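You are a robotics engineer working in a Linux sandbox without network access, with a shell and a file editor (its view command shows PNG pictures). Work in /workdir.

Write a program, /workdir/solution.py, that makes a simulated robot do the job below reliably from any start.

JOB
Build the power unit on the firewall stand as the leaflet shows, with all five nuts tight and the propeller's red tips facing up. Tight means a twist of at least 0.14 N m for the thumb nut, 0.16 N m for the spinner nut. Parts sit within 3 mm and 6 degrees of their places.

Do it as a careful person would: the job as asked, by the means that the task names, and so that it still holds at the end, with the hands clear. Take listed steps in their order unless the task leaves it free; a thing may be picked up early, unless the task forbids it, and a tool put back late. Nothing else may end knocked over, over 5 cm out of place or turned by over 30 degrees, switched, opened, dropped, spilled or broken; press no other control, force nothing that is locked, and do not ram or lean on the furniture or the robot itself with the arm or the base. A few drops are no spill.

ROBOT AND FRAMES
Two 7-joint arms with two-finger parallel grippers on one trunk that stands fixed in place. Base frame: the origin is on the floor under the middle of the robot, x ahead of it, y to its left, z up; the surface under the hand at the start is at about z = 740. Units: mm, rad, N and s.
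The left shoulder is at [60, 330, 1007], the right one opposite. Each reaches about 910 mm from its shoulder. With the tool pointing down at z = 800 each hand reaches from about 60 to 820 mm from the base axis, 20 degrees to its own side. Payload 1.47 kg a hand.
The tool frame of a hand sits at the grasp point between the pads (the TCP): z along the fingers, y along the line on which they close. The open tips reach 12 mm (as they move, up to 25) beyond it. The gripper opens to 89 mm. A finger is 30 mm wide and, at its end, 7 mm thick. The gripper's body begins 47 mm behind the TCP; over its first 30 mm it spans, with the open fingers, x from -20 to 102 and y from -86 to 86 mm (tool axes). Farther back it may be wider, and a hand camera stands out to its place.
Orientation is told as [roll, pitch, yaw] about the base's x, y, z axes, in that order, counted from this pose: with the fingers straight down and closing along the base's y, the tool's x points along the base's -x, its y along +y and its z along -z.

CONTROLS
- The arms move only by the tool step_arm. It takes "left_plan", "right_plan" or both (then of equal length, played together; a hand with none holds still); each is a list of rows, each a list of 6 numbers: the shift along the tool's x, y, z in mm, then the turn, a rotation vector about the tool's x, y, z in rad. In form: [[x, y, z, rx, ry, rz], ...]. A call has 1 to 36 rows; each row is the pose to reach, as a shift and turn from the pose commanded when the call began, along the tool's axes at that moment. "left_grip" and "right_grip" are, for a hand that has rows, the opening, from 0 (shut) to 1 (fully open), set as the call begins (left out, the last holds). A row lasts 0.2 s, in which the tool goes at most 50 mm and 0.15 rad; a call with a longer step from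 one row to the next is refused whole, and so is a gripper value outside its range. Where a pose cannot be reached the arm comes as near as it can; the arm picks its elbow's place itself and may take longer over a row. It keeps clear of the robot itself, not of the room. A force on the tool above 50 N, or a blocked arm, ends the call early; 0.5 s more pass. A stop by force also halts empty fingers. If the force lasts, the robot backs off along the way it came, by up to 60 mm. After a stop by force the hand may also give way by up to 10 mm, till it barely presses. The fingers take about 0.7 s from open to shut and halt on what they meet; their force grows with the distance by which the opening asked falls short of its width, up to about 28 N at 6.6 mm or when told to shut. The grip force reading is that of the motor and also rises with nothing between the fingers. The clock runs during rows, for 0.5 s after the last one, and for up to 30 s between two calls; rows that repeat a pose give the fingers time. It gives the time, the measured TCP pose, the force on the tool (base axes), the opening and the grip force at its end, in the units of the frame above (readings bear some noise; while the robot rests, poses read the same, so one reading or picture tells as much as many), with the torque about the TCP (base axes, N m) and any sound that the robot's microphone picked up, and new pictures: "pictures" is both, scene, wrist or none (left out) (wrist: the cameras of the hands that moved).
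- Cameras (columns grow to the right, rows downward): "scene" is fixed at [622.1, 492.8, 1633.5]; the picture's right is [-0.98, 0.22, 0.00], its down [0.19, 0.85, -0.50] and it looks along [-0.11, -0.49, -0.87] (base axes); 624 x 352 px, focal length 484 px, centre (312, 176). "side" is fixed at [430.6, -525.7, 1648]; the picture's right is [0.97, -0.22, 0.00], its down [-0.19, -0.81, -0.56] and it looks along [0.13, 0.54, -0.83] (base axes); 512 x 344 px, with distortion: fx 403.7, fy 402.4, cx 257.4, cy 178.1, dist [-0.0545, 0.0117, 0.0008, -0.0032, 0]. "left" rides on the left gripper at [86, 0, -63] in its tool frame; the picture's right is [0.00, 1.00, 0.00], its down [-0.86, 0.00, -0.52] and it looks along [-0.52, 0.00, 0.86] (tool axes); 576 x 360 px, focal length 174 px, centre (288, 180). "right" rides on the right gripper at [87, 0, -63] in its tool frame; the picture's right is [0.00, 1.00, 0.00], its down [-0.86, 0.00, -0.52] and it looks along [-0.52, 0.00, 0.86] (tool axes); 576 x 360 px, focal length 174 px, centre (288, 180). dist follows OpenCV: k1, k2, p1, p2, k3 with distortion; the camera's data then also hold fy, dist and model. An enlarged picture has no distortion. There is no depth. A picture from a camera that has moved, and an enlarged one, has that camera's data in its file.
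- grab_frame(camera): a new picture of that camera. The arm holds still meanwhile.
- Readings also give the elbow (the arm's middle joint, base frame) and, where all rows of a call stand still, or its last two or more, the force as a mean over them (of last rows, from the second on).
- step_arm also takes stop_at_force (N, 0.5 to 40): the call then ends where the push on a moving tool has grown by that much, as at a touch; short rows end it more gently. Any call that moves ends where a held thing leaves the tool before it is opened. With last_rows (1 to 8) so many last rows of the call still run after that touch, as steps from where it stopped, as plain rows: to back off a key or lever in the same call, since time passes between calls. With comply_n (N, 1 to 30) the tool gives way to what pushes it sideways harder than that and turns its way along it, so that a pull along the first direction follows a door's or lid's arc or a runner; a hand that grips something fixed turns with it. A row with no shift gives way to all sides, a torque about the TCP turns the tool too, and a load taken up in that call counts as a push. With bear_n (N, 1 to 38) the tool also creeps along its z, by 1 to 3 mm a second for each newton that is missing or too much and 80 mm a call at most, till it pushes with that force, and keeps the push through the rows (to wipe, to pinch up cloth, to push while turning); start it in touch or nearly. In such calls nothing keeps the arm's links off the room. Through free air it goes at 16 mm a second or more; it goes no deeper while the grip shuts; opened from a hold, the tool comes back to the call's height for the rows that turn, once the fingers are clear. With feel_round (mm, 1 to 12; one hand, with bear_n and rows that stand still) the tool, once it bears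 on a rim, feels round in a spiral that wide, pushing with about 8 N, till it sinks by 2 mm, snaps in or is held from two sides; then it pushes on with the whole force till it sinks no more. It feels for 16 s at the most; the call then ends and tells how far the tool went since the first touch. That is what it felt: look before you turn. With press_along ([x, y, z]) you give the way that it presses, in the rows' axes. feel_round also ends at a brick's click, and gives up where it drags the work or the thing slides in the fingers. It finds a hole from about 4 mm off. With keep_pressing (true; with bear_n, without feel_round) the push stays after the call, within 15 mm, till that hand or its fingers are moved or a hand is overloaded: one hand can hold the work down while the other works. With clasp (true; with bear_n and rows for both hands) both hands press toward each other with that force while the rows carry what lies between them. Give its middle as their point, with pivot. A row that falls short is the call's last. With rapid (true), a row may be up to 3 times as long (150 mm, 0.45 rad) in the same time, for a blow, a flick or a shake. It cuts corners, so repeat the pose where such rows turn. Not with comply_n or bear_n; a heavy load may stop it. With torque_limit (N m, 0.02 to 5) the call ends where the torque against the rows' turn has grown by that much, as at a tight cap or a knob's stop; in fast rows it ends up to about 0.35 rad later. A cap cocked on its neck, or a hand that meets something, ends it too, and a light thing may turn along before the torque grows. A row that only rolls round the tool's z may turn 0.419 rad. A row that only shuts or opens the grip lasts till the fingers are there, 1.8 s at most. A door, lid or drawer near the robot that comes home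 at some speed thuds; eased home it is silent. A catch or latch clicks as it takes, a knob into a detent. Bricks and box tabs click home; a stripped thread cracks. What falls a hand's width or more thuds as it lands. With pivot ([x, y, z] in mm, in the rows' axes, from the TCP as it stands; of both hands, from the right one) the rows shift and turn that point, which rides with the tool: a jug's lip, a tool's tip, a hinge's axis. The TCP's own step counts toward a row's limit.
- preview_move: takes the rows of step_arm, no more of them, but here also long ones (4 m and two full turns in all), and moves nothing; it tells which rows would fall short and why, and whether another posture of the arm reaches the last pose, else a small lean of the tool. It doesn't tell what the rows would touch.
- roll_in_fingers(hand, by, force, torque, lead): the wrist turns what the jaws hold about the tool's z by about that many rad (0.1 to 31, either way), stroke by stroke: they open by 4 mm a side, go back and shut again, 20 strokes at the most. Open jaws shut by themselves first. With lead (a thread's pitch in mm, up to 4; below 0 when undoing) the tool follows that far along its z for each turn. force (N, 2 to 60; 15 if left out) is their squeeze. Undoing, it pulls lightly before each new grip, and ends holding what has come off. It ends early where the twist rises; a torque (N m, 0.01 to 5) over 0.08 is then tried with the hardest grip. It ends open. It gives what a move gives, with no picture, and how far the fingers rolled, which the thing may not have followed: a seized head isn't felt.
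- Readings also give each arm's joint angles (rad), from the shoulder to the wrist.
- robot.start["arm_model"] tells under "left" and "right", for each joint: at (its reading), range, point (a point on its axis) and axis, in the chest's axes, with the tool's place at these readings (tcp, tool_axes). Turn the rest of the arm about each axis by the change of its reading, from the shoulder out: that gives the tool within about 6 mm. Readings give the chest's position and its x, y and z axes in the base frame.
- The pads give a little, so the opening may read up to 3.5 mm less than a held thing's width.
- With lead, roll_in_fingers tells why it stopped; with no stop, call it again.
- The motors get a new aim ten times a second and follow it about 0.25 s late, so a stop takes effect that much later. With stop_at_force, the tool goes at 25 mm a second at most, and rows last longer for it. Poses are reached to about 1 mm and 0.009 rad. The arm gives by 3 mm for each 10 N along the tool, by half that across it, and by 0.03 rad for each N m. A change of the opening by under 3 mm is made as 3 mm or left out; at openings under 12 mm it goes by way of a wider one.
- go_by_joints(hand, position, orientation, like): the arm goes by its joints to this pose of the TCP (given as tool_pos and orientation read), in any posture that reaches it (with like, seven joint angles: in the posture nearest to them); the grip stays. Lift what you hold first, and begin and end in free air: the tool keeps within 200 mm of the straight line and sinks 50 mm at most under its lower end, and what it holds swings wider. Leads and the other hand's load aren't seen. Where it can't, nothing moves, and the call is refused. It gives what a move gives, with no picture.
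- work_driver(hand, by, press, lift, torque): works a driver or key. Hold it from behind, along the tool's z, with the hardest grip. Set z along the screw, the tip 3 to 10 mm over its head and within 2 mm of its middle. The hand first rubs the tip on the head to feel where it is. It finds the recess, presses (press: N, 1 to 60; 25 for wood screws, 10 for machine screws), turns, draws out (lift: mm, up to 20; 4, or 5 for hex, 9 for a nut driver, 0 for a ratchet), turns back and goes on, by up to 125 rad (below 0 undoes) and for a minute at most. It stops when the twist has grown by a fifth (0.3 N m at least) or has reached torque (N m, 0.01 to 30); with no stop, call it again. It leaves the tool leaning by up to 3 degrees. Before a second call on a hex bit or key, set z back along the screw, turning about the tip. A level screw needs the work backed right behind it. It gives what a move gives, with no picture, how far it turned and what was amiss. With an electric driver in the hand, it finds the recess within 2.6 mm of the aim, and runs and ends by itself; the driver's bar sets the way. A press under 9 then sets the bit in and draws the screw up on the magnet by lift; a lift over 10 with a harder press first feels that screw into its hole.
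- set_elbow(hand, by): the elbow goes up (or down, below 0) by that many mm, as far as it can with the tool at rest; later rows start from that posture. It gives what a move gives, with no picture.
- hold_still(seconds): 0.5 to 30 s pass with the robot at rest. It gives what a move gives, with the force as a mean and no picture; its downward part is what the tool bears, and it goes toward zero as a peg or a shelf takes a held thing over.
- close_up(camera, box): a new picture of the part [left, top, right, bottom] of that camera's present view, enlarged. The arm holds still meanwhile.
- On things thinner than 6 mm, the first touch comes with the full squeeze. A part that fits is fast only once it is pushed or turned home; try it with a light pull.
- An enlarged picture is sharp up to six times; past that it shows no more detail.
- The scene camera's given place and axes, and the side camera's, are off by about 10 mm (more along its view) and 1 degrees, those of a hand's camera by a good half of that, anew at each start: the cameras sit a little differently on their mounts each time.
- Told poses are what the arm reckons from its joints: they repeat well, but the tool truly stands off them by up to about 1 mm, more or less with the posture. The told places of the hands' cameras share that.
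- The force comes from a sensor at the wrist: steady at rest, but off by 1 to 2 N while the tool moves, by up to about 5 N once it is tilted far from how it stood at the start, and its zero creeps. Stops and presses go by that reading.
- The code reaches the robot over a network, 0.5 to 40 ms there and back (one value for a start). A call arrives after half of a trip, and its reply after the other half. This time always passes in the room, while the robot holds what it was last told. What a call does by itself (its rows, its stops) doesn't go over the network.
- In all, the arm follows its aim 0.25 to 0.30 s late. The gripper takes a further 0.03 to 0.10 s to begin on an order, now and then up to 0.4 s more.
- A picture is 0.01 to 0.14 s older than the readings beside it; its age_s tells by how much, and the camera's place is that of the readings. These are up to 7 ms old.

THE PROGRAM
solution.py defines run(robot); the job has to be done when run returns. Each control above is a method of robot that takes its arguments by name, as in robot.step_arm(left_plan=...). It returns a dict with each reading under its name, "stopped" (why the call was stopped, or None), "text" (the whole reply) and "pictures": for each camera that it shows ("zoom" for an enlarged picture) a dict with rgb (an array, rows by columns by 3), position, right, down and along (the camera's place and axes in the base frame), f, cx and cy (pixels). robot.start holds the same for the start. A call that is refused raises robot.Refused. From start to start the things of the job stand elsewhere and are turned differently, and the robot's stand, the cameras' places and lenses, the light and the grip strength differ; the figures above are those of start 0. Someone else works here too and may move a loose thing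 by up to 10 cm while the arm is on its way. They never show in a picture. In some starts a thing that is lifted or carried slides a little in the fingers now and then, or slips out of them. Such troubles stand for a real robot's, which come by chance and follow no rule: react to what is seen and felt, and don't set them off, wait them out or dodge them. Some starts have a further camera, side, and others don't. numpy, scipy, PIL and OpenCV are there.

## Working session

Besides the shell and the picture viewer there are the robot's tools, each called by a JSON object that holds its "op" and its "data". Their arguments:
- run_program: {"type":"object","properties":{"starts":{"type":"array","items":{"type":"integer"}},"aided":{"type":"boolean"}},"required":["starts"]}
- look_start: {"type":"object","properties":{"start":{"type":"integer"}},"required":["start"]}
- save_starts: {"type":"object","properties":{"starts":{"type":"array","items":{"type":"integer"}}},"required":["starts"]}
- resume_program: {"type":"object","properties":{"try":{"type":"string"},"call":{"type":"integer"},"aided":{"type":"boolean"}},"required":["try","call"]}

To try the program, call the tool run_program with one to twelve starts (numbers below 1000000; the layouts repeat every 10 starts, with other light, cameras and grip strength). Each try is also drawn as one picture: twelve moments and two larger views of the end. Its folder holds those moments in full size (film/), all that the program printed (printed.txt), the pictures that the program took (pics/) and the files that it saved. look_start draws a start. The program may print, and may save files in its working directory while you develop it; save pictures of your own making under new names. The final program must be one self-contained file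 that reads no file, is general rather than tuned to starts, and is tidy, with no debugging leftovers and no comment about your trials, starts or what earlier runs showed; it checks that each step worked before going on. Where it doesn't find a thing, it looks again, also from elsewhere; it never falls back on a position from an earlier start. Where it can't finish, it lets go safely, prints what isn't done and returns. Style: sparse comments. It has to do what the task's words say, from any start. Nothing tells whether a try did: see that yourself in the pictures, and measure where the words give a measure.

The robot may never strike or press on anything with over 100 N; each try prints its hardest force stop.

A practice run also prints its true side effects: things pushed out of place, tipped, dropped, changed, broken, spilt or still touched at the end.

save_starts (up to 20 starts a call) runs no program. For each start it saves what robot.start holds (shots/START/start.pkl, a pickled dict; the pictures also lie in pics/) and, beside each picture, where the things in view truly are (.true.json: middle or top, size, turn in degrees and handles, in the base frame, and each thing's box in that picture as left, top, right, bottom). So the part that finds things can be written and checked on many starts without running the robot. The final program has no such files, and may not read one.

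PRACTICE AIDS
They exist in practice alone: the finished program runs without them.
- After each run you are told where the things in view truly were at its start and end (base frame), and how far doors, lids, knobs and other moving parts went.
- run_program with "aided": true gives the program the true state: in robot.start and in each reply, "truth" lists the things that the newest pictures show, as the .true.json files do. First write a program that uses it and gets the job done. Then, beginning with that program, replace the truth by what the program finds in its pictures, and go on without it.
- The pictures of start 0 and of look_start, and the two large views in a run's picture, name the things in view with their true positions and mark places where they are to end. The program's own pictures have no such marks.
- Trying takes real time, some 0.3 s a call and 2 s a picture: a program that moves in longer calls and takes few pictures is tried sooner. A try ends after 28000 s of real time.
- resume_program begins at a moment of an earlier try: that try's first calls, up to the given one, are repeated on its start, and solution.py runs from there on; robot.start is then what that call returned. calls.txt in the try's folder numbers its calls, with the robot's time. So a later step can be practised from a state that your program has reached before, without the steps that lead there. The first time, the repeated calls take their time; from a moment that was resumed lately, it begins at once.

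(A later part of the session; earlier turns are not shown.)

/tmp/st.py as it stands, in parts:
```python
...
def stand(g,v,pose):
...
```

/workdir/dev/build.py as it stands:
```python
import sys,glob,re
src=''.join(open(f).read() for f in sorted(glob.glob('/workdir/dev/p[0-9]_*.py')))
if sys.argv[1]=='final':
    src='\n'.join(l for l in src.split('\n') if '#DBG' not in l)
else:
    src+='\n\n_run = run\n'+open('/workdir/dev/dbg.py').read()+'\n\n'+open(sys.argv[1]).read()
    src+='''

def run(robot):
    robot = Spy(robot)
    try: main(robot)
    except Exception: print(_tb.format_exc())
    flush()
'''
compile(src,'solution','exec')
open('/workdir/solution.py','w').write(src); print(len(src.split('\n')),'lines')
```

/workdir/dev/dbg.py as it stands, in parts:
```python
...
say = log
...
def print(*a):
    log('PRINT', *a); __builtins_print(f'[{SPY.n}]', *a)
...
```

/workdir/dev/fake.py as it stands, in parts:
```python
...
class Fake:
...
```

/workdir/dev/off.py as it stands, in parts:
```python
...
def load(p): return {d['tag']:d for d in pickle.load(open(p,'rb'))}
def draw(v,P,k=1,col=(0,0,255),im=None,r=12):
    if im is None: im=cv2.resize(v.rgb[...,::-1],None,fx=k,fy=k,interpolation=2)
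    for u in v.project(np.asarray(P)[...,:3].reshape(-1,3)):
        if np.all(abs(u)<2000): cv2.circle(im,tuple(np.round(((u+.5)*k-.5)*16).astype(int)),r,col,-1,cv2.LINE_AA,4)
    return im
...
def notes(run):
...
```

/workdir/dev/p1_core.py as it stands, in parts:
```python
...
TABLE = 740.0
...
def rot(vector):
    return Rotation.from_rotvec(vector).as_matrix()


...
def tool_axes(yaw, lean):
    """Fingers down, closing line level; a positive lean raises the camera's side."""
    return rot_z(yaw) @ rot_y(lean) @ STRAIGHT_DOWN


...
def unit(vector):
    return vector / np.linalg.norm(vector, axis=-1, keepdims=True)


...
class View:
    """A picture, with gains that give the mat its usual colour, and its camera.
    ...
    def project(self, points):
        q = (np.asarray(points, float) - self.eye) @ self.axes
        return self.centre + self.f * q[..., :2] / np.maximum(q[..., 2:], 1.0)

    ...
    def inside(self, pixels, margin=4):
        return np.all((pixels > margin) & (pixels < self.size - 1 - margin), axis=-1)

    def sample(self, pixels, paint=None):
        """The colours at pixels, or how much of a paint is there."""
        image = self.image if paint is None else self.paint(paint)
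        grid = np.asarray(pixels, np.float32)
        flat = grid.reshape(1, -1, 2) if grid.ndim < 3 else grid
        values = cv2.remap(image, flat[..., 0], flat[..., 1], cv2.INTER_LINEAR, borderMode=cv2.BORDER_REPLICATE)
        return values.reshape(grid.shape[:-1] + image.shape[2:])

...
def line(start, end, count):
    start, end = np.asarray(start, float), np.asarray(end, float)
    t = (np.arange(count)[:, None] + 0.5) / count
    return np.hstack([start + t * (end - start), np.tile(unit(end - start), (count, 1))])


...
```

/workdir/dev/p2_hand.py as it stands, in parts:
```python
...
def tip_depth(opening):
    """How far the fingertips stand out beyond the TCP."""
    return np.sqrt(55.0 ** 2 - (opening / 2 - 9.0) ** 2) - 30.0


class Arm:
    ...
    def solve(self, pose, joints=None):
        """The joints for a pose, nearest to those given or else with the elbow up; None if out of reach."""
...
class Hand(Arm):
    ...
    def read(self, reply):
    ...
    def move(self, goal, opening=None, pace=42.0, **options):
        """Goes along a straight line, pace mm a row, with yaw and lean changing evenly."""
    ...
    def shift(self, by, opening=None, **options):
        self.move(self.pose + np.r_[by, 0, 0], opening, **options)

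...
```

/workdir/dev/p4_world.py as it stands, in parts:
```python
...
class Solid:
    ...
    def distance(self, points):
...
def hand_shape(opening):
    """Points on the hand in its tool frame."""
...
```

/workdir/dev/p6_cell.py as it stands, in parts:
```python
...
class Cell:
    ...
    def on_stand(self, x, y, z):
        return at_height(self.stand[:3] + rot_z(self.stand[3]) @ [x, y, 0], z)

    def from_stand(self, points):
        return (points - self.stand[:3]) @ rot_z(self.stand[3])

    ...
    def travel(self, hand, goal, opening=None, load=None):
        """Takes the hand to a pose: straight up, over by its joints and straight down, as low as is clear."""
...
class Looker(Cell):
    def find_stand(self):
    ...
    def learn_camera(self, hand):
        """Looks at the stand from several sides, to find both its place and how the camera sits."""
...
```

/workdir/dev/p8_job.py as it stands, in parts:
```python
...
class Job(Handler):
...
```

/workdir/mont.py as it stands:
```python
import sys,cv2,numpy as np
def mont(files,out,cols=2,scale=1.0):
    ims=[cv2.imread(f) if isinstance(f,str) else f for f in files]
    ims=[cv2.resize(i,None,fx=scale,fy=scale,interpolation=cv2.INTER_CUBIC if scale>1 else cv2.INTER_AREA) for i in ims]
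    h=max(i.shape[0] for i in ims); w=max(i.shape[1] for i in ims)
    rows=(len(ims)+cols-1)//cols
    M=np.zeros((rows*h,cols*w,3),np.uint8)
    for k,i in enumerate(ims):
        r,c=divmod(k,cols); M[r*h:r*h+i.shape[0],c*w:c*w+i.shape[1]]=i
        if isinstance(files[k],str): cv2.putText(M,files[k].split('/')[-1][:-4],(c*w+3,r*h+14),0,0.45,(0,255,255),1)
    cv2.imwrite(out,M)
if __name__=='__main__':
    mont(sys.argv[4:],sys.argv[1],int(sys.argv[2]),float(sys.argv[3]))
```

```bash
cd /workdir/dev; cat > t_dead2.py <<'E'
exec(open("off.py").read()); exec(open("fake.py").read())
from scipy.optimize import differential_evolution as de
job=Job(Fake(0)); job.stand=np.r_[690,-50,0,0.]
def board(points):
    local = points - job.stand[:3]
    ahead = 135 - local[:, 0] + np.maximum(local[:, 2] - 812, 0) * 0.43
    return np.max([0.92 * ahead, np.abs(local[:, 1]) - 222, 798 - local[:, 2]], axis=0)
solids=job.solids()[1:10]
S=hand_shape(27); S=S[S[:,2]>-190][::2]
R=float(sys.argv[1])
for x,y in ((100,0),(110,0),(122,0),(100,25),(110,25),(122,25),(100,50),(110,50),(122,50),(110,-25),(122,-40)):
  best=[]
  for yr in ((-1.6,1.6),(1.6,4.7)):
    at=job.on_stand(x,y,TABLE+7.5)
    def pts(v):
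        A=tool_axes(v[0],v[1])@rot([v[2],0,0]); tcp=at-A@[v[3],0,tip_depth(20)]
        return S@A.T+tcp,A,tcp
    def parts(v):
        P,A,tcp=pts(v); d=[board(P)]+[s.distance(P) for s in solids]+[P[:,2]-TABLE+3]
        reach=min(float(np.linalg.norm(tcp-246.7*A[:,2]-h.shoulder)) for h in job.hands)
        return [k.min() for k in d]+[(719-reach)/2],[S[np.argmin(k)] for k in d]+[np.zeros(1)]
    r=de(lambda v:-min(parts(v)[0]),[yr,(-.7,1.0),(-R-1e-6,R+1e-6),(-13,13)],seed=1,maxiter=40,popsize=12,tol=1e-3,polish=False)
    d,p=parts(r.x); o=np.argsort(d)[:3]
    best.append((round(-r.fun,1),r.x,[(int(i),p[i].round().tolist()) for i in o]))
  print(x,y,*[f'{b[0]} {b[1]} {b[2]}' for b in best],sep=' | ',flush=True)
E
export OMP_NUM_THREADS=1; (timeout 560 python3 t_dead2.py 0 > /tmp/d1.txt & timeout 560 python3 t_dead2.py 0.5 > /tmp/d2.txt; wait); cat /tmp/d1.txt; echo; cat /tmp/d2.txt
```

```text
100 | 0 | -0.9 [ 0.02 -0.25  0.    0.98] [(2, [14.0, -21.0, -19.0]), (8, [98.0, 20.0, -54.0]), (9, [98.0, -20.0, -54.0])] | -1.3 [  3.07   0.54   0.   -13.  ] [(2, [-14.0, 28.0, -19.0]), (6, [-24.0, 43.0, -66.0]), (0, [104.0, -13.0, -51.0])]
110 | 0 | -1.6 [ 0.44 -0.26  0.    1.03] [(2, [14.0, 28.0, -19.0]), (11, [0.0]), (1, [104.0, 13.0, -51.0])] | -0.1 [  3.19   0.61   0.   -12.99] [(3, [-20.0, -50.0, -79.0]), (6, [-20.0, 43.0, -85.0]), (0, [104.0, 13.0, -51.0])]
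122 | 0 | -3.4 [-0.74 -0.47  0.   -5.9 ] [(1, [2.0, -47.0, -28.0]), (0, [-21.0, 50.0, -47.0]), (2, [98.0, -20.0, -70.0])] | 0.0 [  2.74   0.7    0.   -12.97] [(3, [-28.0, -11.0, -92.0]), (0, [104.0, -13.0, -51.0]), (1, [-21.0, 50.0, -47.0])]
100 | 25 | -2.2 [-0.64 -0.46  0.   12.9 ] [(2, [9.0, -28.0, -14.0]), (1, [9.0, -28.0, -23.0]), (3, [26.0, -23.0, -79.0])] | -0.7 [  3.44   0.54  -0.   -12.95] [(3, [-22.0, -37.0, -53.0]), (0, [104.0, 13.0, -51.0]), (2, [-14.0, -14.0, -23.0])]
110 | 25 | 0.2 [-0.65 -0.47  0.   13.  ] [(2, [92.0, -13.0, -57.0]), (0, [-2.0, 59.0, -36.0]), (1, [86.0, -20.0, -60.0])] | 0.8 [  3.15   0.61  -0.   -13.  ] [(2, [-14.0, 21.0, -23.0]), (0, [104.0, 13.0, -51.0]), (3, [-20.0, -23.0, -85.0])]
122 | 25 | -0.2 [-0.58 -0.42 -0.   -2.27] [(0, [-21.0, 50.0, -47.0]), (2, [92.0, -13.0, -57.0]), (3, [27.0, -30.0, -85.0])] | 0.7 [  2.62   0.71  -0.   -13.  ] [(1, [-2.0, 51.0, -31.0]), (3, [-27.0, 23.0, -85.0]), (2, [-14.0, 28.0, -23.0])]
100 | 50 | 0.8 [-0.48 -0.43  0.   13.  ] [(2, [9.0, -28.0, -19.0]), (3, [25.0, -30.0, -72.0]), (7, [15.0, -21.0, 17.0])] | -0.5 [  3.5    0.63  -0.   -12.11] [(3, [-23.0, -10.0, -60.0]), (2, [-14.0, 21.0, -23.0]), (7, [-15.0, -21.0, 17.0])]
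110 | 50 | 2.8 [-0.57 -0.54 -0.   13.  ] [(1, [2.0, -47.0, -28.0]), (3, [25.0, -43.0, -72.0]), (2, [2.0, -35.0, -21.0])] | 1.1 [  3.13   0.61  -0.   -12.99] [(3, [-14.0, 10.0, -85.0]), (0, [104.0, -13.0, -51.0]), (2, [-14.0, 28.0, -23.0])]
122 | 50 | 2.2 [-0.44 -0.43 -0.    5.16] [(3, [26.0, -43.0, -79.0]), (0, [-21.0, 50.0, -47.0]), (2, [98.0, -20.0, -54.0])] | 0.8 [  2.96   0.7    0.   -12.59] [(3, [-20.0, 17.0, -85.0]), (0, [104.0, -13.0, -51.0]), (1, [-21.0, 50.0, -47.0])]
110 | -25 | 0.3 [ 0.23 -0.25 -0.    1.18] [(9, [98.0, 20.0, -54.0]), (1, [104.0, -13.0, -51.0]), (2, [14.0, 28.0, -19.0])] | 0.9 [  3.09   0.62  -0.   -12.99] [(6, [-20.0, 17.0, -85.0]), (0, [104.0, -13.0, -51.0]), (2, [-14.0, -19.0, -23.0])]
122 | -40 | 2.3 [  0.37  -0.24   0.   -10.58] [(2, [14.0, 28.0, -23.0]), (1, [98.0, 20.0, -54.0]), (11, [0.0])] | 0.7 [  2.89   0.7    0.   -12.98] [(0, [104.0, -13.0, -51.0]), (6, [-14.0, 23.0, -85.0]), (1, [-56.0, 10.0, -78.0])]

100 | 0 | 4.2 [-0.34 -0.15 -0.3  12.98] [(7, [15.0, -21.0, 14.0]), (8, [104.0, 0.0, -51.0]), (9, [98.0, -20.0, -54.0])] | -1.2 [  2.99   0.54   0.05 -12.9 ] [(2, [-14.0, 28.0, -19.0]), (6, [-23.0, 43.0, -60.0]), (0, [104.0, -13.0, -51.0])]
110 | 0 | 3.8 [-0.42 -0.15 -0.32 10.19] [(8, [104.0, 0.0, -51.0]), (11, [0.0]), (10, [11.0, -21.0, 25.0])] | 0.3 [  3.2    0.62  -0.17 -12.89] [(3, [-14.0, -30.0, -85.0]), (2, [-14.0, 21.0, -23.0]), (0, [104.0, -13.0, -51.0])]
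122 | 0 | 2.1 [-0.4  -0.15 -0.34  0.27] [(11, [0.0]), (0, [-14.0, 28.0, -19.0]), (10, [11.0, -21.0, 25.0])] | -0.0 [  2.7    0.69   0.03 -12.28] [(3, [-44.0, -3.0, -78.0]), (0, [104.0, -13.0, -51.0]), (1, [-21.0, 50.0, -47.0])]
100 | 25 | 0.8 [-0.34 -0.46  0.44 11.45] [(0, [-21.0, 50.0, -47.0]), (3, [25.0, -43.0, -72.0]), (10, [15.0, 21.0, 25.0])] | -0.9 [  3.4    0.59  -0.22 -12.5 ] [(3, [-22.0, -17.0, -53.0]), (2, [-14.0, 28.0, -14.0]), (1, [-21.0, -23.0, -47.0])]
110 | 25 | 0.9 [-0.44 -0.68  0.32 12.62] [(2, [14.0, -24.0, -23.0]), (7, [104.0, -13.0, -51.0]), (3, [19.0, -50.0, -72.0])] | 0.8 [  3.17   0.61  -0.01 -12.88] [(0, [104.0, 13.0, -51.0]), (2, [-14.0, 21.0, -23.0]), (3, [-20.0, -23.0, -85.0])]
122 | 25 | 1.0 [-0.51 -0.01 -0.46 -4.96] [(10, [11.0, -21.0, 25.0]), (3, [74.0, 20.0, -66.0]), (1, [16.0, -50.0, -53.0])] | 0.9 [  3.61   0.62  -0.33 -12.93] [(3, [-14.0, -17.0, -85.0]), (0, [104.0, 13.0, -51.0]), (1, [-56.0, -17.0, -78.0])]
100 | 50 | 4.6 [-0.26 -0.37  0.25 12.2 ] [(2, [98.0, -20.0, -54.0]), (11, [0.0]), (10, [15.0, 21.0, 25.0])] | 1.3 [  2.75   0.77  -0.5  -12.96] [(7, [-15.0, 21.0, 25.0]), (0, [107.0, -20.0, -58.0]), (3, [-2.0, 59.0, -36.0])]
110 | 50 | 2.4 [ 0.77 -0.11  0.37  9.32] [(10, [15.0, 21.0, 25.0]), (0, [-7.0, -59.0, -36.0]), (11, [0.0])] | 2.5 [  3.52   0.56  -0.4  -11.6 ] [(3, [-27.0, 23.0, -85.0]), (1, [-56.0, -17.0, -78.0]), (10, [-15.0, -18.0, 25.0])]
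122 | 50 | 3.5 [-0.29 -0.68  0.27 10.87] [(10, [15.0, 21.0, 25.0]), (3, [19.0, -50.0, -72.0]), (0, [-21.0, 50.0, -47.0])] | 1.2 [ 3.83  0.56 -0.26 -5.78] [(3, [-14.0, -17.0, -85.0]), (10, [-15.0, -18.0, 25.0]), (0, [104.0, 13.0, -51.0])]
110 | -25 | 4.6 [-0.52 -0.15 -0.26  6.59] [(9, [98.0, -20.0, -54.0]), (0, [-14.0, 28.0, -14.0]), (8, [104.0, 0.0, -51.0])] | 1.1 [  3.12   0.62  -0.02 -12.96] [(2, [-14.0, -23.0, -23.0]), (6, [-24.0, 23.0, -66.0]), (0, [104.0, -13.0, -51.0])]
122 | -40 | 3.0 [-0.52 -0.11 -0.26 -8.32] [(0, [-21.0, 50.0, -47.0]), (11, [0.0]), (10, [11.0, -21.0, 25.0])] | 1.2 [  2.49   0.58   0.38 -10.74] [(6, [-27.0, 10.0, -85.0]), (10, [-15.0, 21.0, 25.0]), (2, [-21.0, 23.0, -47.0])]
```

```bash
cd /workdir/dev; cat > x_probe.py <<'E'
def main(robot):
    global QUIET
    QUIET = 0
    job = Job(robot); job.find_stand(); hand = job.hands[0]; job.learn_camera(hand)
    say('stand', job.stand)
    def board(points):
        local = job.from_stand(points)
        ahead = 135 - local[:, 0] + np.maximum(local[:, 2] - 812, 0) * 0.43
        return np.max([0.92 * ahead, np.abs(local[:, 1]) - 222, 798 - local[:, 2]], axis=0)
    def report(tag):
        S = hand_shape(hand.opening); P = S @ hand.axes.T + hand.tcp
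        d = [board(P)] + [s.distance(P) for s in job.solids()[:10]]
        o = np.argsort([k.min() for k in d])[:2]
        say(tag, bool(hand.stopped), (hand.tcp - job.stand[:3]).round(1), hand.force, [(int(i), round(float(d[i].min()), 1), S[np.argmin(d[i])].round().tolist()) for i in o])
    def pose(x, y, z, yaw, lean):
        return np.r_[job.on_stand(x, y, TABLE + z) - tool_axes(yaw, lean) @ [-13, 0, tip_depth(20)], yaw, lean]
    def probe(tag, start, by):
        hand.move(start, pace=4, stop_at_force=4)
        if hand.stopped: report(tag + ' (on the way)'); hand.shift(-hand.axes[:, 2] * 10); return
        hand.shift(np.array(by, float), pace=0.6, stop_at_force=2.5); report(tag)
        hand.move(start, pace=4, stop_at_force=8)
    job.travel(hand, pose(85, 0, 90, np.pi, 0.6), 27)
    probe('easel high', pose(115, 0, 60, np.pi, 0.6), [30, 0, 0])
    probe('easel mid', pose(108, 0, 30, np.pi, 0.6), [25, 0, 0])
    hand.move(pose(108, 0, 30, np.pi, 0.68))
    probe('easel low', pose(116, 0, 12, np.pi, 0.68), [20, 0, 0])
    probe('rim', pose(116, 0, 9, np.pi, 0.68), [-20, 0, 0])
    hand.move(pose(112, 0, 35, np.pi, 0.68))
    hand.move(pose(112, 42, 35, np.pi, 0.68), pace=4, stop_at_force=4)
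    probe('stud', pose(116, 42, 20, np.pi, 0.68), [-12, 0, -12])
    hand.move(pose(108, 42, 40, np.pi, 0.68), pace=4, stop_at_force=4)
    hand.move(pose(108, 0, 40, np.pi, 0.68), pace=4, stop_at_force=4)
    hand.move(pose(105, 0, 30, np.pi, 0.5), pace=4, stop_at_force=4)
    probe('rim 0.5', pose(102, 0, 12, np.pi, 0.5), [-15, 0, 0])
    probe('easel 0.5', pose(102, 0, 12, np.pi, 0.5), [15, 0, 0])
    hand.move(pose(85, 0, 90, np.pi, 0.6), pace=4, stop_at_force=6)
E
python3 build.py x_probe.py
```

```text
1865 lines
```

{"op": "run_program", "data": {"starts": [88], "aided": true}}

```text
start 88: the program ran to its end; ended at 72 s after 47 calls; force stops 0; side effects: none; picture: runs/018_start88/film.png
truly, at the start (base frame, mm): speed controller middle [538.0, 130.0, 747.0], turned -14.0 degrees; standoff middle [449.0, 34.0, 752.0], turned -131.0 degrees; standoff middle [588.0, 76.0, 752.0], turned 92.0 degrees; standoff middle [521.0, 2.0, 760.0], turned -81.0 degrees; standoff middle [412.0, 108.0, 752.0], turned 40.0 degrees; outrunner motor middle [692.0, -228.0, 786.0], turned -86.0 degrees; round cowl middle [696.0, 141.0, 784.0], turned -91.0 degrees; propeller driver middle [723.0, -380.0, 745.0], turned 80.0 degrees; wooden propeller middle [636.0, -351.0, 768.0], turned -89.0 degrees; propeller washer middle [501.0, -146.0, 758.0], turned -90.0 degrees; thumb nut middle [591.0, -195.0, 746.0], turned -13.0 degrees; thumb nut middle [505.0, 223.0, 746.0], turned 101.0 degrees; thumb nut middle [427.0, -22.0, 746.0], turned 38.0 degrees; thumb nut middle [415.0, -189.0, 746.0], turned 17.0 degrees; spinner nut middle [545.0, -252.0, 752.0], turned -77.0 degrees; peg board middle [525.0, -50.0, 749.0], turned -90.0 degrees
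truly, at the end (base frame, mm): speed controller middle [538.0, 130.0, 747.0], turned -14.0 degrees; standoff middle [449.0, 34.0, 752.0], turned -131.0 degrees; standoff middle [588.0, 76.0, 752.0], turned 92.0 degrees; standoff middle [521.0, 2.0, 760.0], turned -81.0 degrees; standoff middle [412.0, 108.0, 752.0], turned 40.0 degrees; outrunner motor middle [692.0, -228.0, 786.0], turned -86.0 degrees; round cowl middle [696.0, 141.0, 784.0], turned -91.0 degrees; propeller driver middle [723.0, -380.0, 745.0], turned 80.0 degrees; wooden propeller middle [636.0, -351.0, 768.0], turned -89.0 degrees; propeller washer middle [501.0, -146.0, 758.0], turned -90.0 degrees; thumb nut middle [591.0, -195.0, 746.0], turned -13.0 degrees; thumb nut middle [505.0, 223.0, 746.0], turned 101.0 degrees; thumb nut middle [427.0, -22.0, 746.0], turned 38.0 degrees; thumb nut middle [415.0, -189.0, 746.0], turned 17.0 degrees; spinner nut middle [545.0, -252.0, 752.0], turned -77.0 degrees; power unit leaflet middle [915.0, -46.0, 950.0], turned -91.0 degrees
[21 24s] calib right 6 [689.01 -50.14   0.    -0.  ] 0.94
[21 24s] stand [689.01 -50.14   0.    -0.  ]
[25 34s] easel high True [116.4   0.9 828.3] [ 0.  -0.4  0. ] [(0, -5.7, [15.0, -20.0, 25.0]), (4, 31.6, [-22.0, -43.0, -53.0])]
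[27 37s] easel mid (on the way) True [110.1   0.2 822.4] [ 0.  -0.7  0.1] [(0, -1.6, [15.0, 20.0, 25.0]), (4, 23.3, [-22.0, -43.0, -53.0])]
[30 40s] easel low (on the way) True [103.3   0.1 797.3] [ 0.2 -0.2  0.5] [(4, -2.0, [-24.0, -43.0, -66.0]), (7, -1.8, [-24.0, 43.0, -66.0])]
[32 42s] rim (on the way) True [ 96.9  -1.1 805.3] [ 0.4 -0.1  0.9] [(4, -0.5, [-22.0, -43.0, -53.0]), (7, 0.2, [-22.0, 43.0, -53.0])]
[36 48s] stud (on the way) True [110.4  40.8 794.9] [ 2.3 -1.2  1. ] [(4, -0.4, [-25.0, -3.0, -72.0]), (0, 4.4, [15.0, -20.0, 14.0])]
[42 57s] rim 0.5 True [100.8  -0.3 779.7] [ 0.1 -0.2  0. ] [(0, -5.2, [104.0, 20.0, -51.0]), (4, -2.8, [-25.0, -43.0, -72.0])]
[45 65s] easel 0.5 False [116.8  -0.3 780.5] [-0.1 -0.4  0.1] [(0, -19.6, [104.0, 20.0, -51.0]), (4, 8.0, [-27.0, -42.0, -85.0])]
[47 72s] real 125.61
```

```bash
cd /workdir/dev; python3 - <<'E'
import json,glob
seen=set()
for f in sorted(glob.glob('/workdir/shots/*/pics/*.true.json')):
    for t in json.load(open(f))['things']:
        if 'leaflet' in t['name'] or 'easel' in t['name']:
            k=json.dumps({a:b for a,b in t.items() if a!='box'})
            s=int(f.split('/')[3])%10
            if s not in seen: seen.add(s); print(s,k)
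E
python3 - <<'E'
from off import *
N=[d for d in notes('017_start78') if d['tag']=='pano']
ims=[]
for d in (N[0],N[3]):
    v=d['v']; S=d['stand']; print(v.eye-S[:3])
    P=np.vstack([line([135,-222,z],[135,222,z],90)[:,:3] for z in (798,812)]+[line([135,y,812],[135+.43*150,y,962],40)[:,:3] for y in(-222,222)])+S[:3]
    ims.append(draw(v,P,1))
cv2.imwrite('/tmp/m.png',np.vstack([i[250:] for i in ims]))
E
```

```text
[  15.27 -167.   1031.67]
[  17.34  168.53 1031.87]
```

View /tmp/m.png

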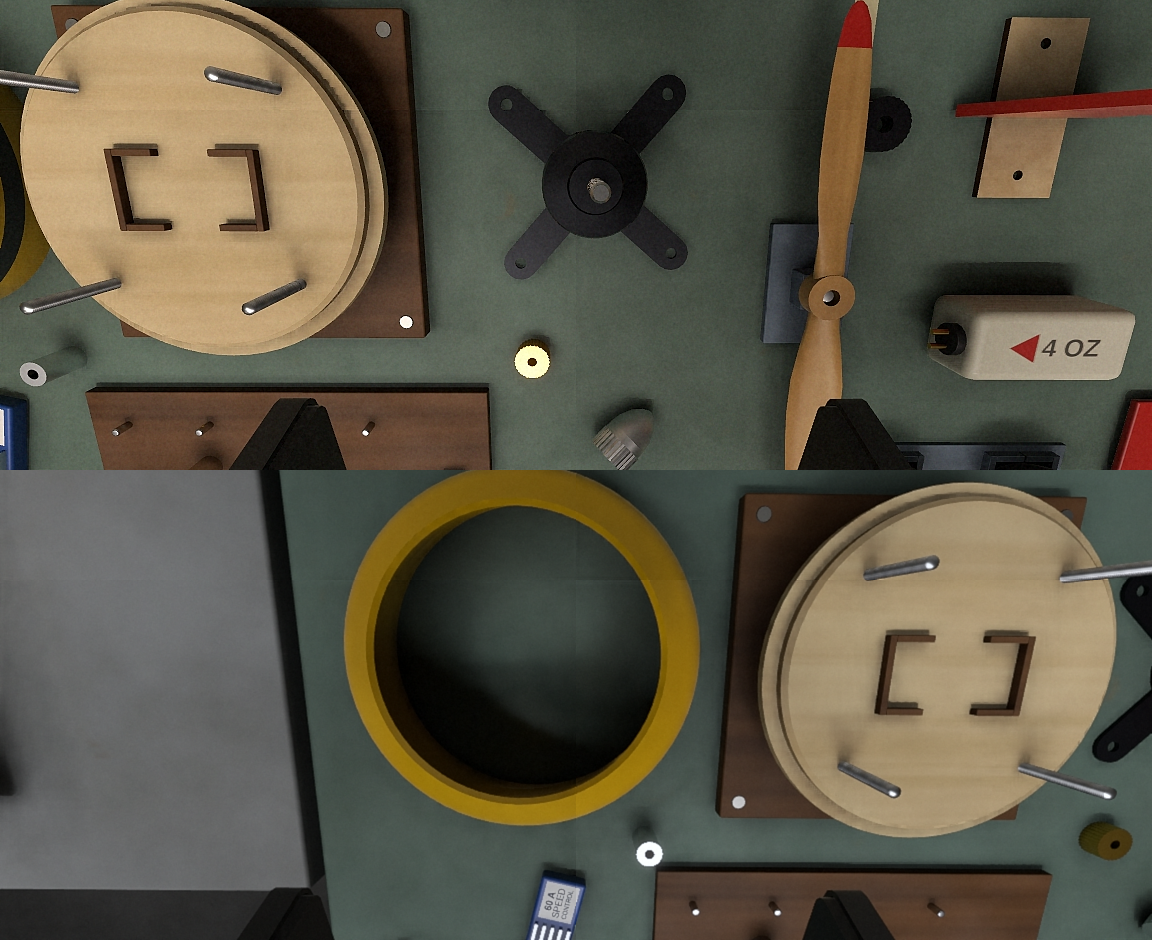

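```bash
cd /workdir/dev; grep -l leaflet -r ../runs/018_start88 ../shots ../start0 2>/dev/null | head -n 5; python3 - <<'E'
from off import *
N=[d for d in notes('017_start78') if d['tag']=='pano']
ims=[]
for d in (N[0],N[3]):
    v=d['v']; S=d['stand']
    P=np.vstack([line([135,-222,z],[135,222,z],90)[:,:3] for z in (798,812)]+[line([135,y,812],[135+.43*150,y,962],40)[:,:3] for y in(-222,222)])+S[:3]
    ims.append(draw(v,P,1))
cv2.imwrite('/tmp/m.png',np.vstack([i[:300] for i in ims]))
E
ls ../runs/018_start88/film
```

```text
00_0s.png
01_5s.png
02_10s.png
03_24s.png
04_31s.png
05_37s.png
06_43s.png
07_48s.png
08_53s.png
09_65s.png
10_72s.png
11_72s.png
```

View /tmp/m.png

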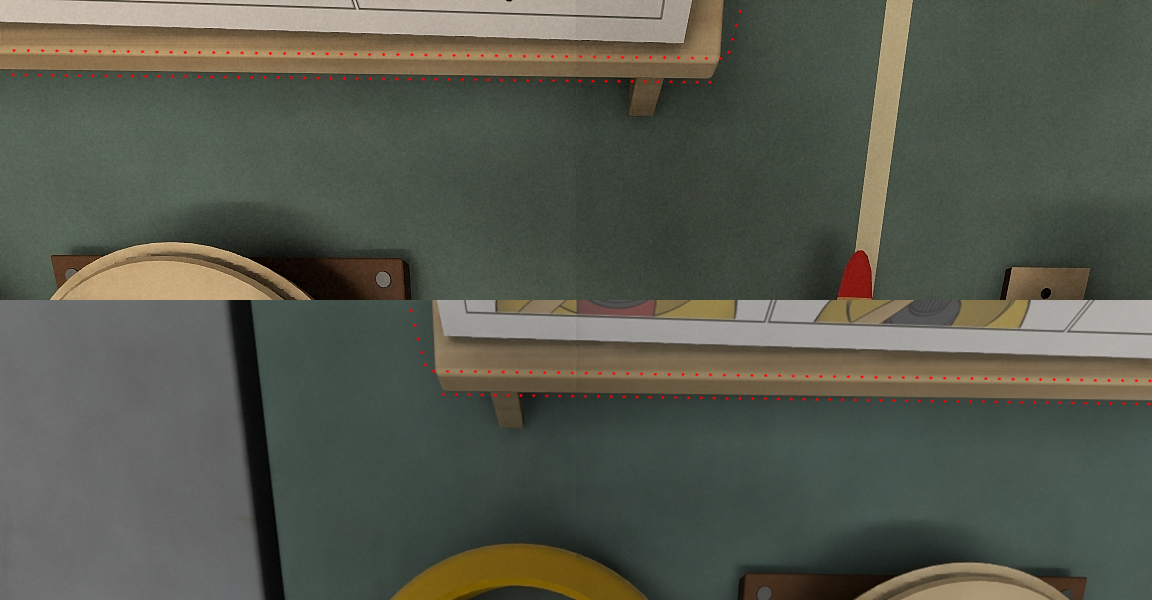

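```bash
cd /workdir/dev; cat > t_easel.py <<'E'
from off import *
def views(run):
    N=[d for d in notes(run) if d['tag']=='pano'][:6]; V=[]
    for h in ('right','left'):
        d=[d for d in N if d['hand']==h][0]
        j=json.load(open(f'/workdir/runs/{run}/pics/000_{h}.json')); j['rgb']=cv2.imread(f'/workdir/runs/{run}/pics/000_{h}.png')[...,::-1]
        v=View(j,d['mount']); v.eye=v.eye-d['stand'][:3]; d['v'].eye=d['v'].eye-d['stand'][:3]; V+=[v,d['v']]
    return V
if __name__=='__main__':
    V=views('017_start78'); ims=[]
    P=np.vstack([line([135,-222,z],[135,222,z],90)[:,:3] for z in (798,812)]+[line([135,y,812],[135+.43*300,y,1112],40)[:,:3] for y in(-222,222)]+[[[225,4,950]]])
    for v in V[::2]: ims.append(draw(v,P,3)[:500,300:1500]); print(v.eye)
    cv2.imwrite('/tmp/m.png',np.vstack(ims))
E
python3 t_easel.py
```

```text
[-417.99 -120.71 1154.61]
[-358.63  257.   1094.03]
```

View /tmp/m.png

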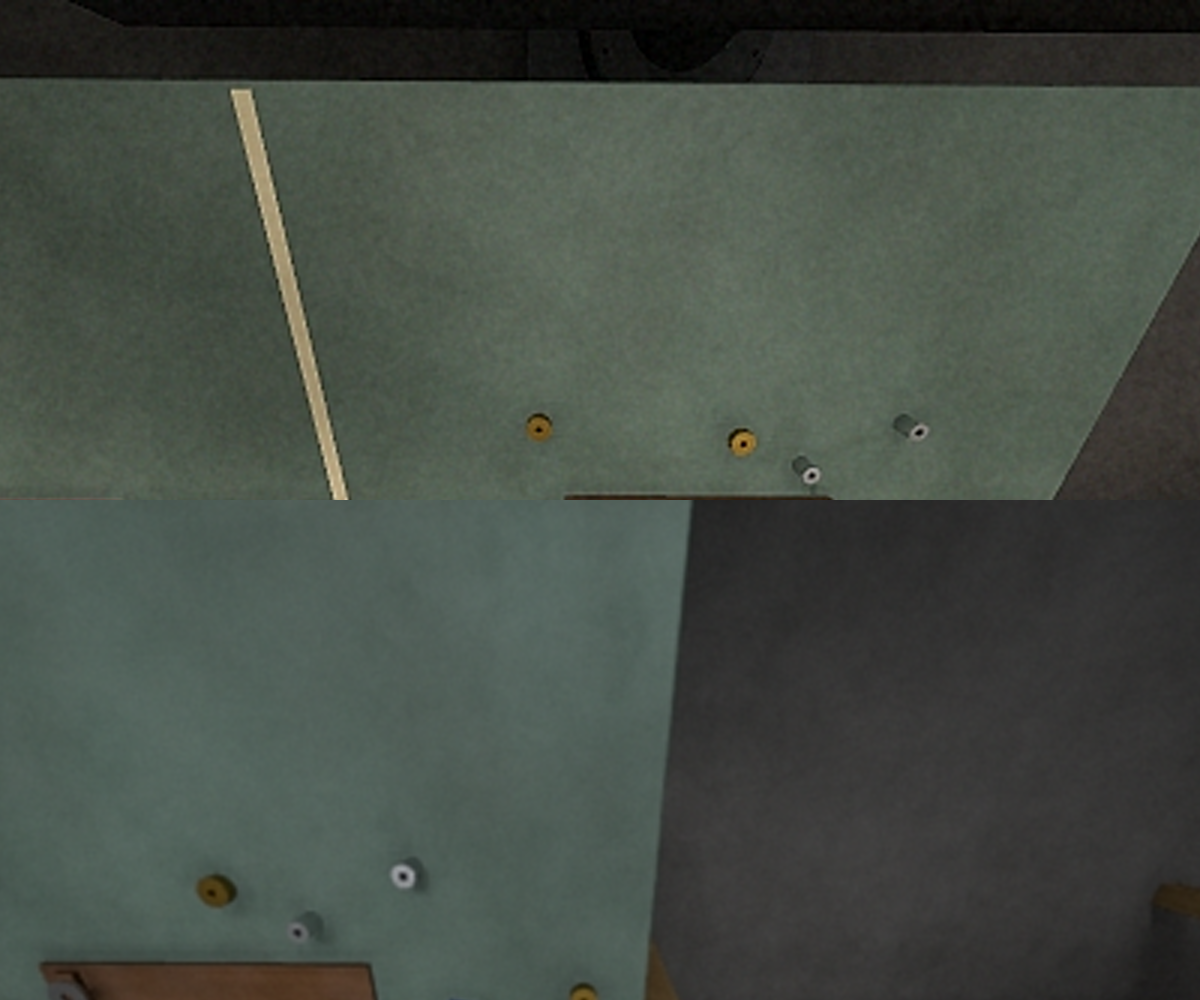

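```bash
cd /workdir/dev; sed -i 's/\[:500,300:1500\]/[620:,300:1500]/' t_easel.py; python3 t_easel.py
```

```text
[-417.99 -120.71 1154.61]
[-358.63  257.   1094.03]
```

View /tmp/m.png

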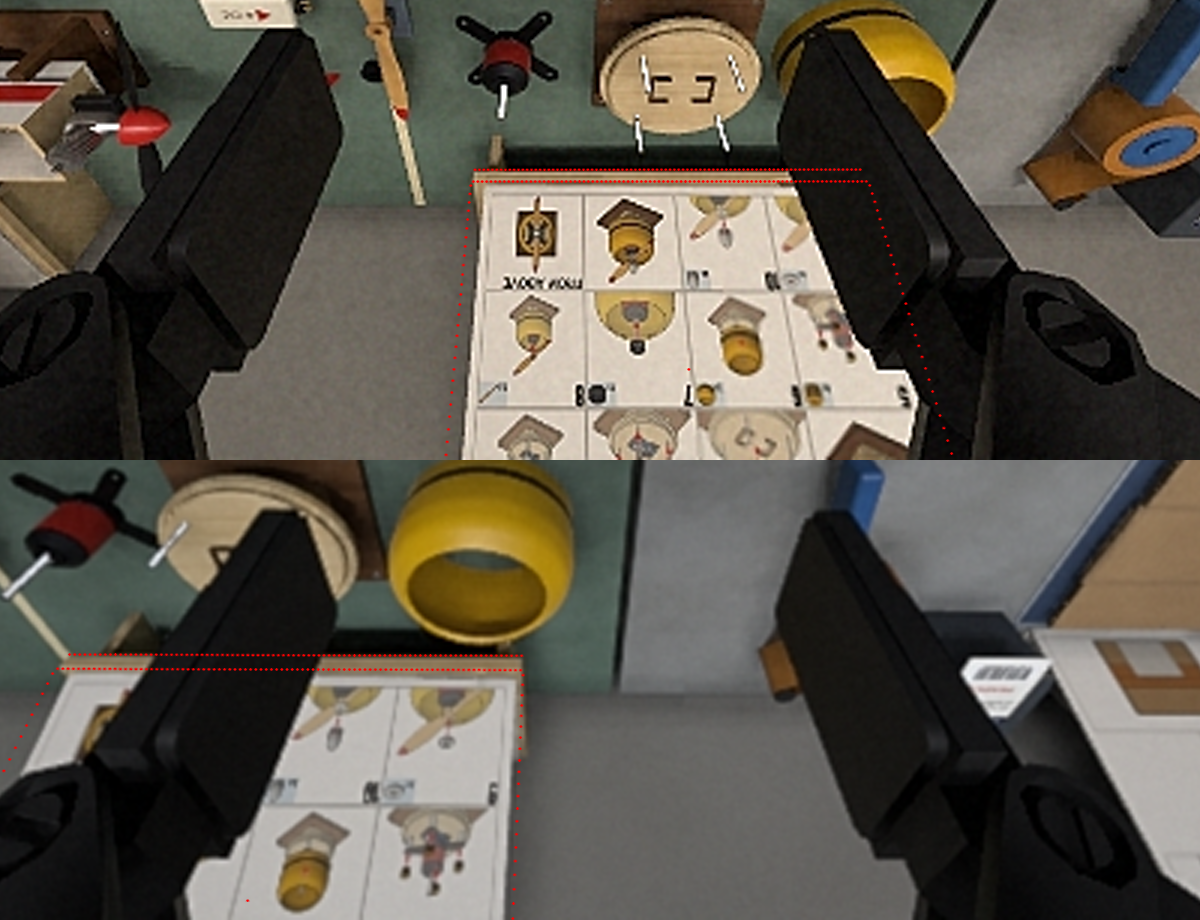

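```bash
cd /workdir/dev; python3 - <<'E'
from t_easel import *
V=views('017_start78')
def ray(v,p): return unit(v.axes@np.r_[(np.array(p,float)-v.centre)/v.f,1])
def tri(obs):
    A=sum(np.eye(3)-np.outer(ray(v,p),ray(v,p)) for v,p in obs); b=sum((np.eye(3)-np.outer(ray(v,p),ray(v,p)))@v.eye for v,p in obs)
    x=np.linalg.solve(A,b); return x,[round(float(np.linalg.norm(np.cross(x-v.eye,ray(v,p)))),1) for v,p in obs]
k=lambda x,y:((x+300+.5)/3-.5,(y+620+.5)/3-.5)
print(tri([(V[0],k(481,189)),(V[2],k(69,215)),(V[1],(686,43))]))
print(tri([(V[2],k(515,218)),(V[3],(444,35))]))
print('ledge top',tri([(V[0],k(473,181)),(V[2],k(58,209)),(V[1],(719,63))]))
print('ledge low',tri([(V[0],k(476,170)),(V[1],(713,78))]))
n1=np.cross(ray(V[0],k(481,189)),ray(V[0],k(462,458))); n2=np.cross(ray(V[2],k(69,215)),ray(V[2],k(20,308))); d=unit(np.cross(n1,n2)); print(d,d[0]/d[2])
ims=[]
for s in (71,72,73,74,75,77,78,79,86):
    V=views(f'017_start{s}'); v=V[1]
    G=np.stack(np.broadcast_arrays(np.arange(175,120,-.5)[:,None],np.arange(-240,-100,.5),812.),-1)
    im=v.sample(v.project(G)).clip(0,255).astype(np.uint8)[...,::-1].copy(); im[::20,::6]=(0,0,255); ims.append(lab(im,str(s)))
mont(ims,'/tmp/m.png',5)
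E
```

```text
(array([ 138.03, -207.65,  817.16]), [2.9, 1.4, 1.9])
(array([143.77, 214.53, 815.11]), [0.0, 0.0])
ledge top (array([ 134.25, -218.95,  812.33]), [0.3, 1.1, 0.9])
ledge low (array([ 135.97, -219.33,  798.34]), [1.3, 1.3])
[-0.31 -0.02 -0.95] 0.3312060007485993
```

View /tmp/m.png

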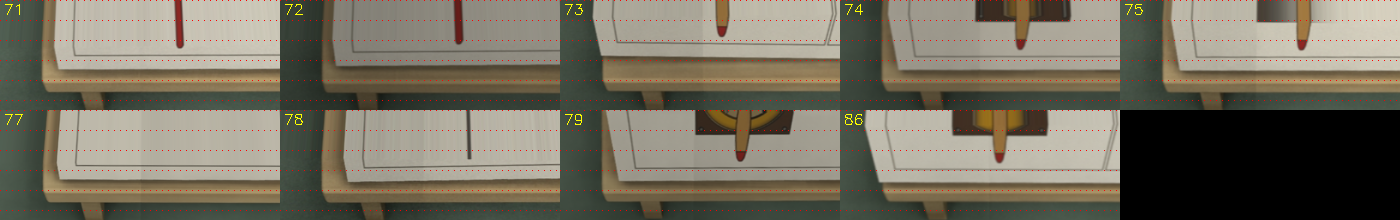

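```bash
cd /workdir/dev; python3 - <<'E'
from t_easel import *
ims=[]
for s in (71,72,73,74,75,77,78,79,82,86):
    V=views(f'017_start{s}')
    t=np.arange(260,-20,-1.5)[:,None]; y=np.arange(240,-240,-1.5)
    G=np.stack(np.broadcast_arrays(141+.53*t,y,816+.848*t),-1)
    a,b=[(v.sample(v.project(G))[...,1]*v.inside(v.project(G),0)) for v in V[::2]]
    a,b=[(k/np.percentile(k,90)*230).clip(0,255).astype(np.uint8) for k in (a,b)]
    ims.append(lab(np.dstack([a,a,b]),str(s)))
mont(ims,'/tmp/m.png',4)
E
```

```text
(no output)
```

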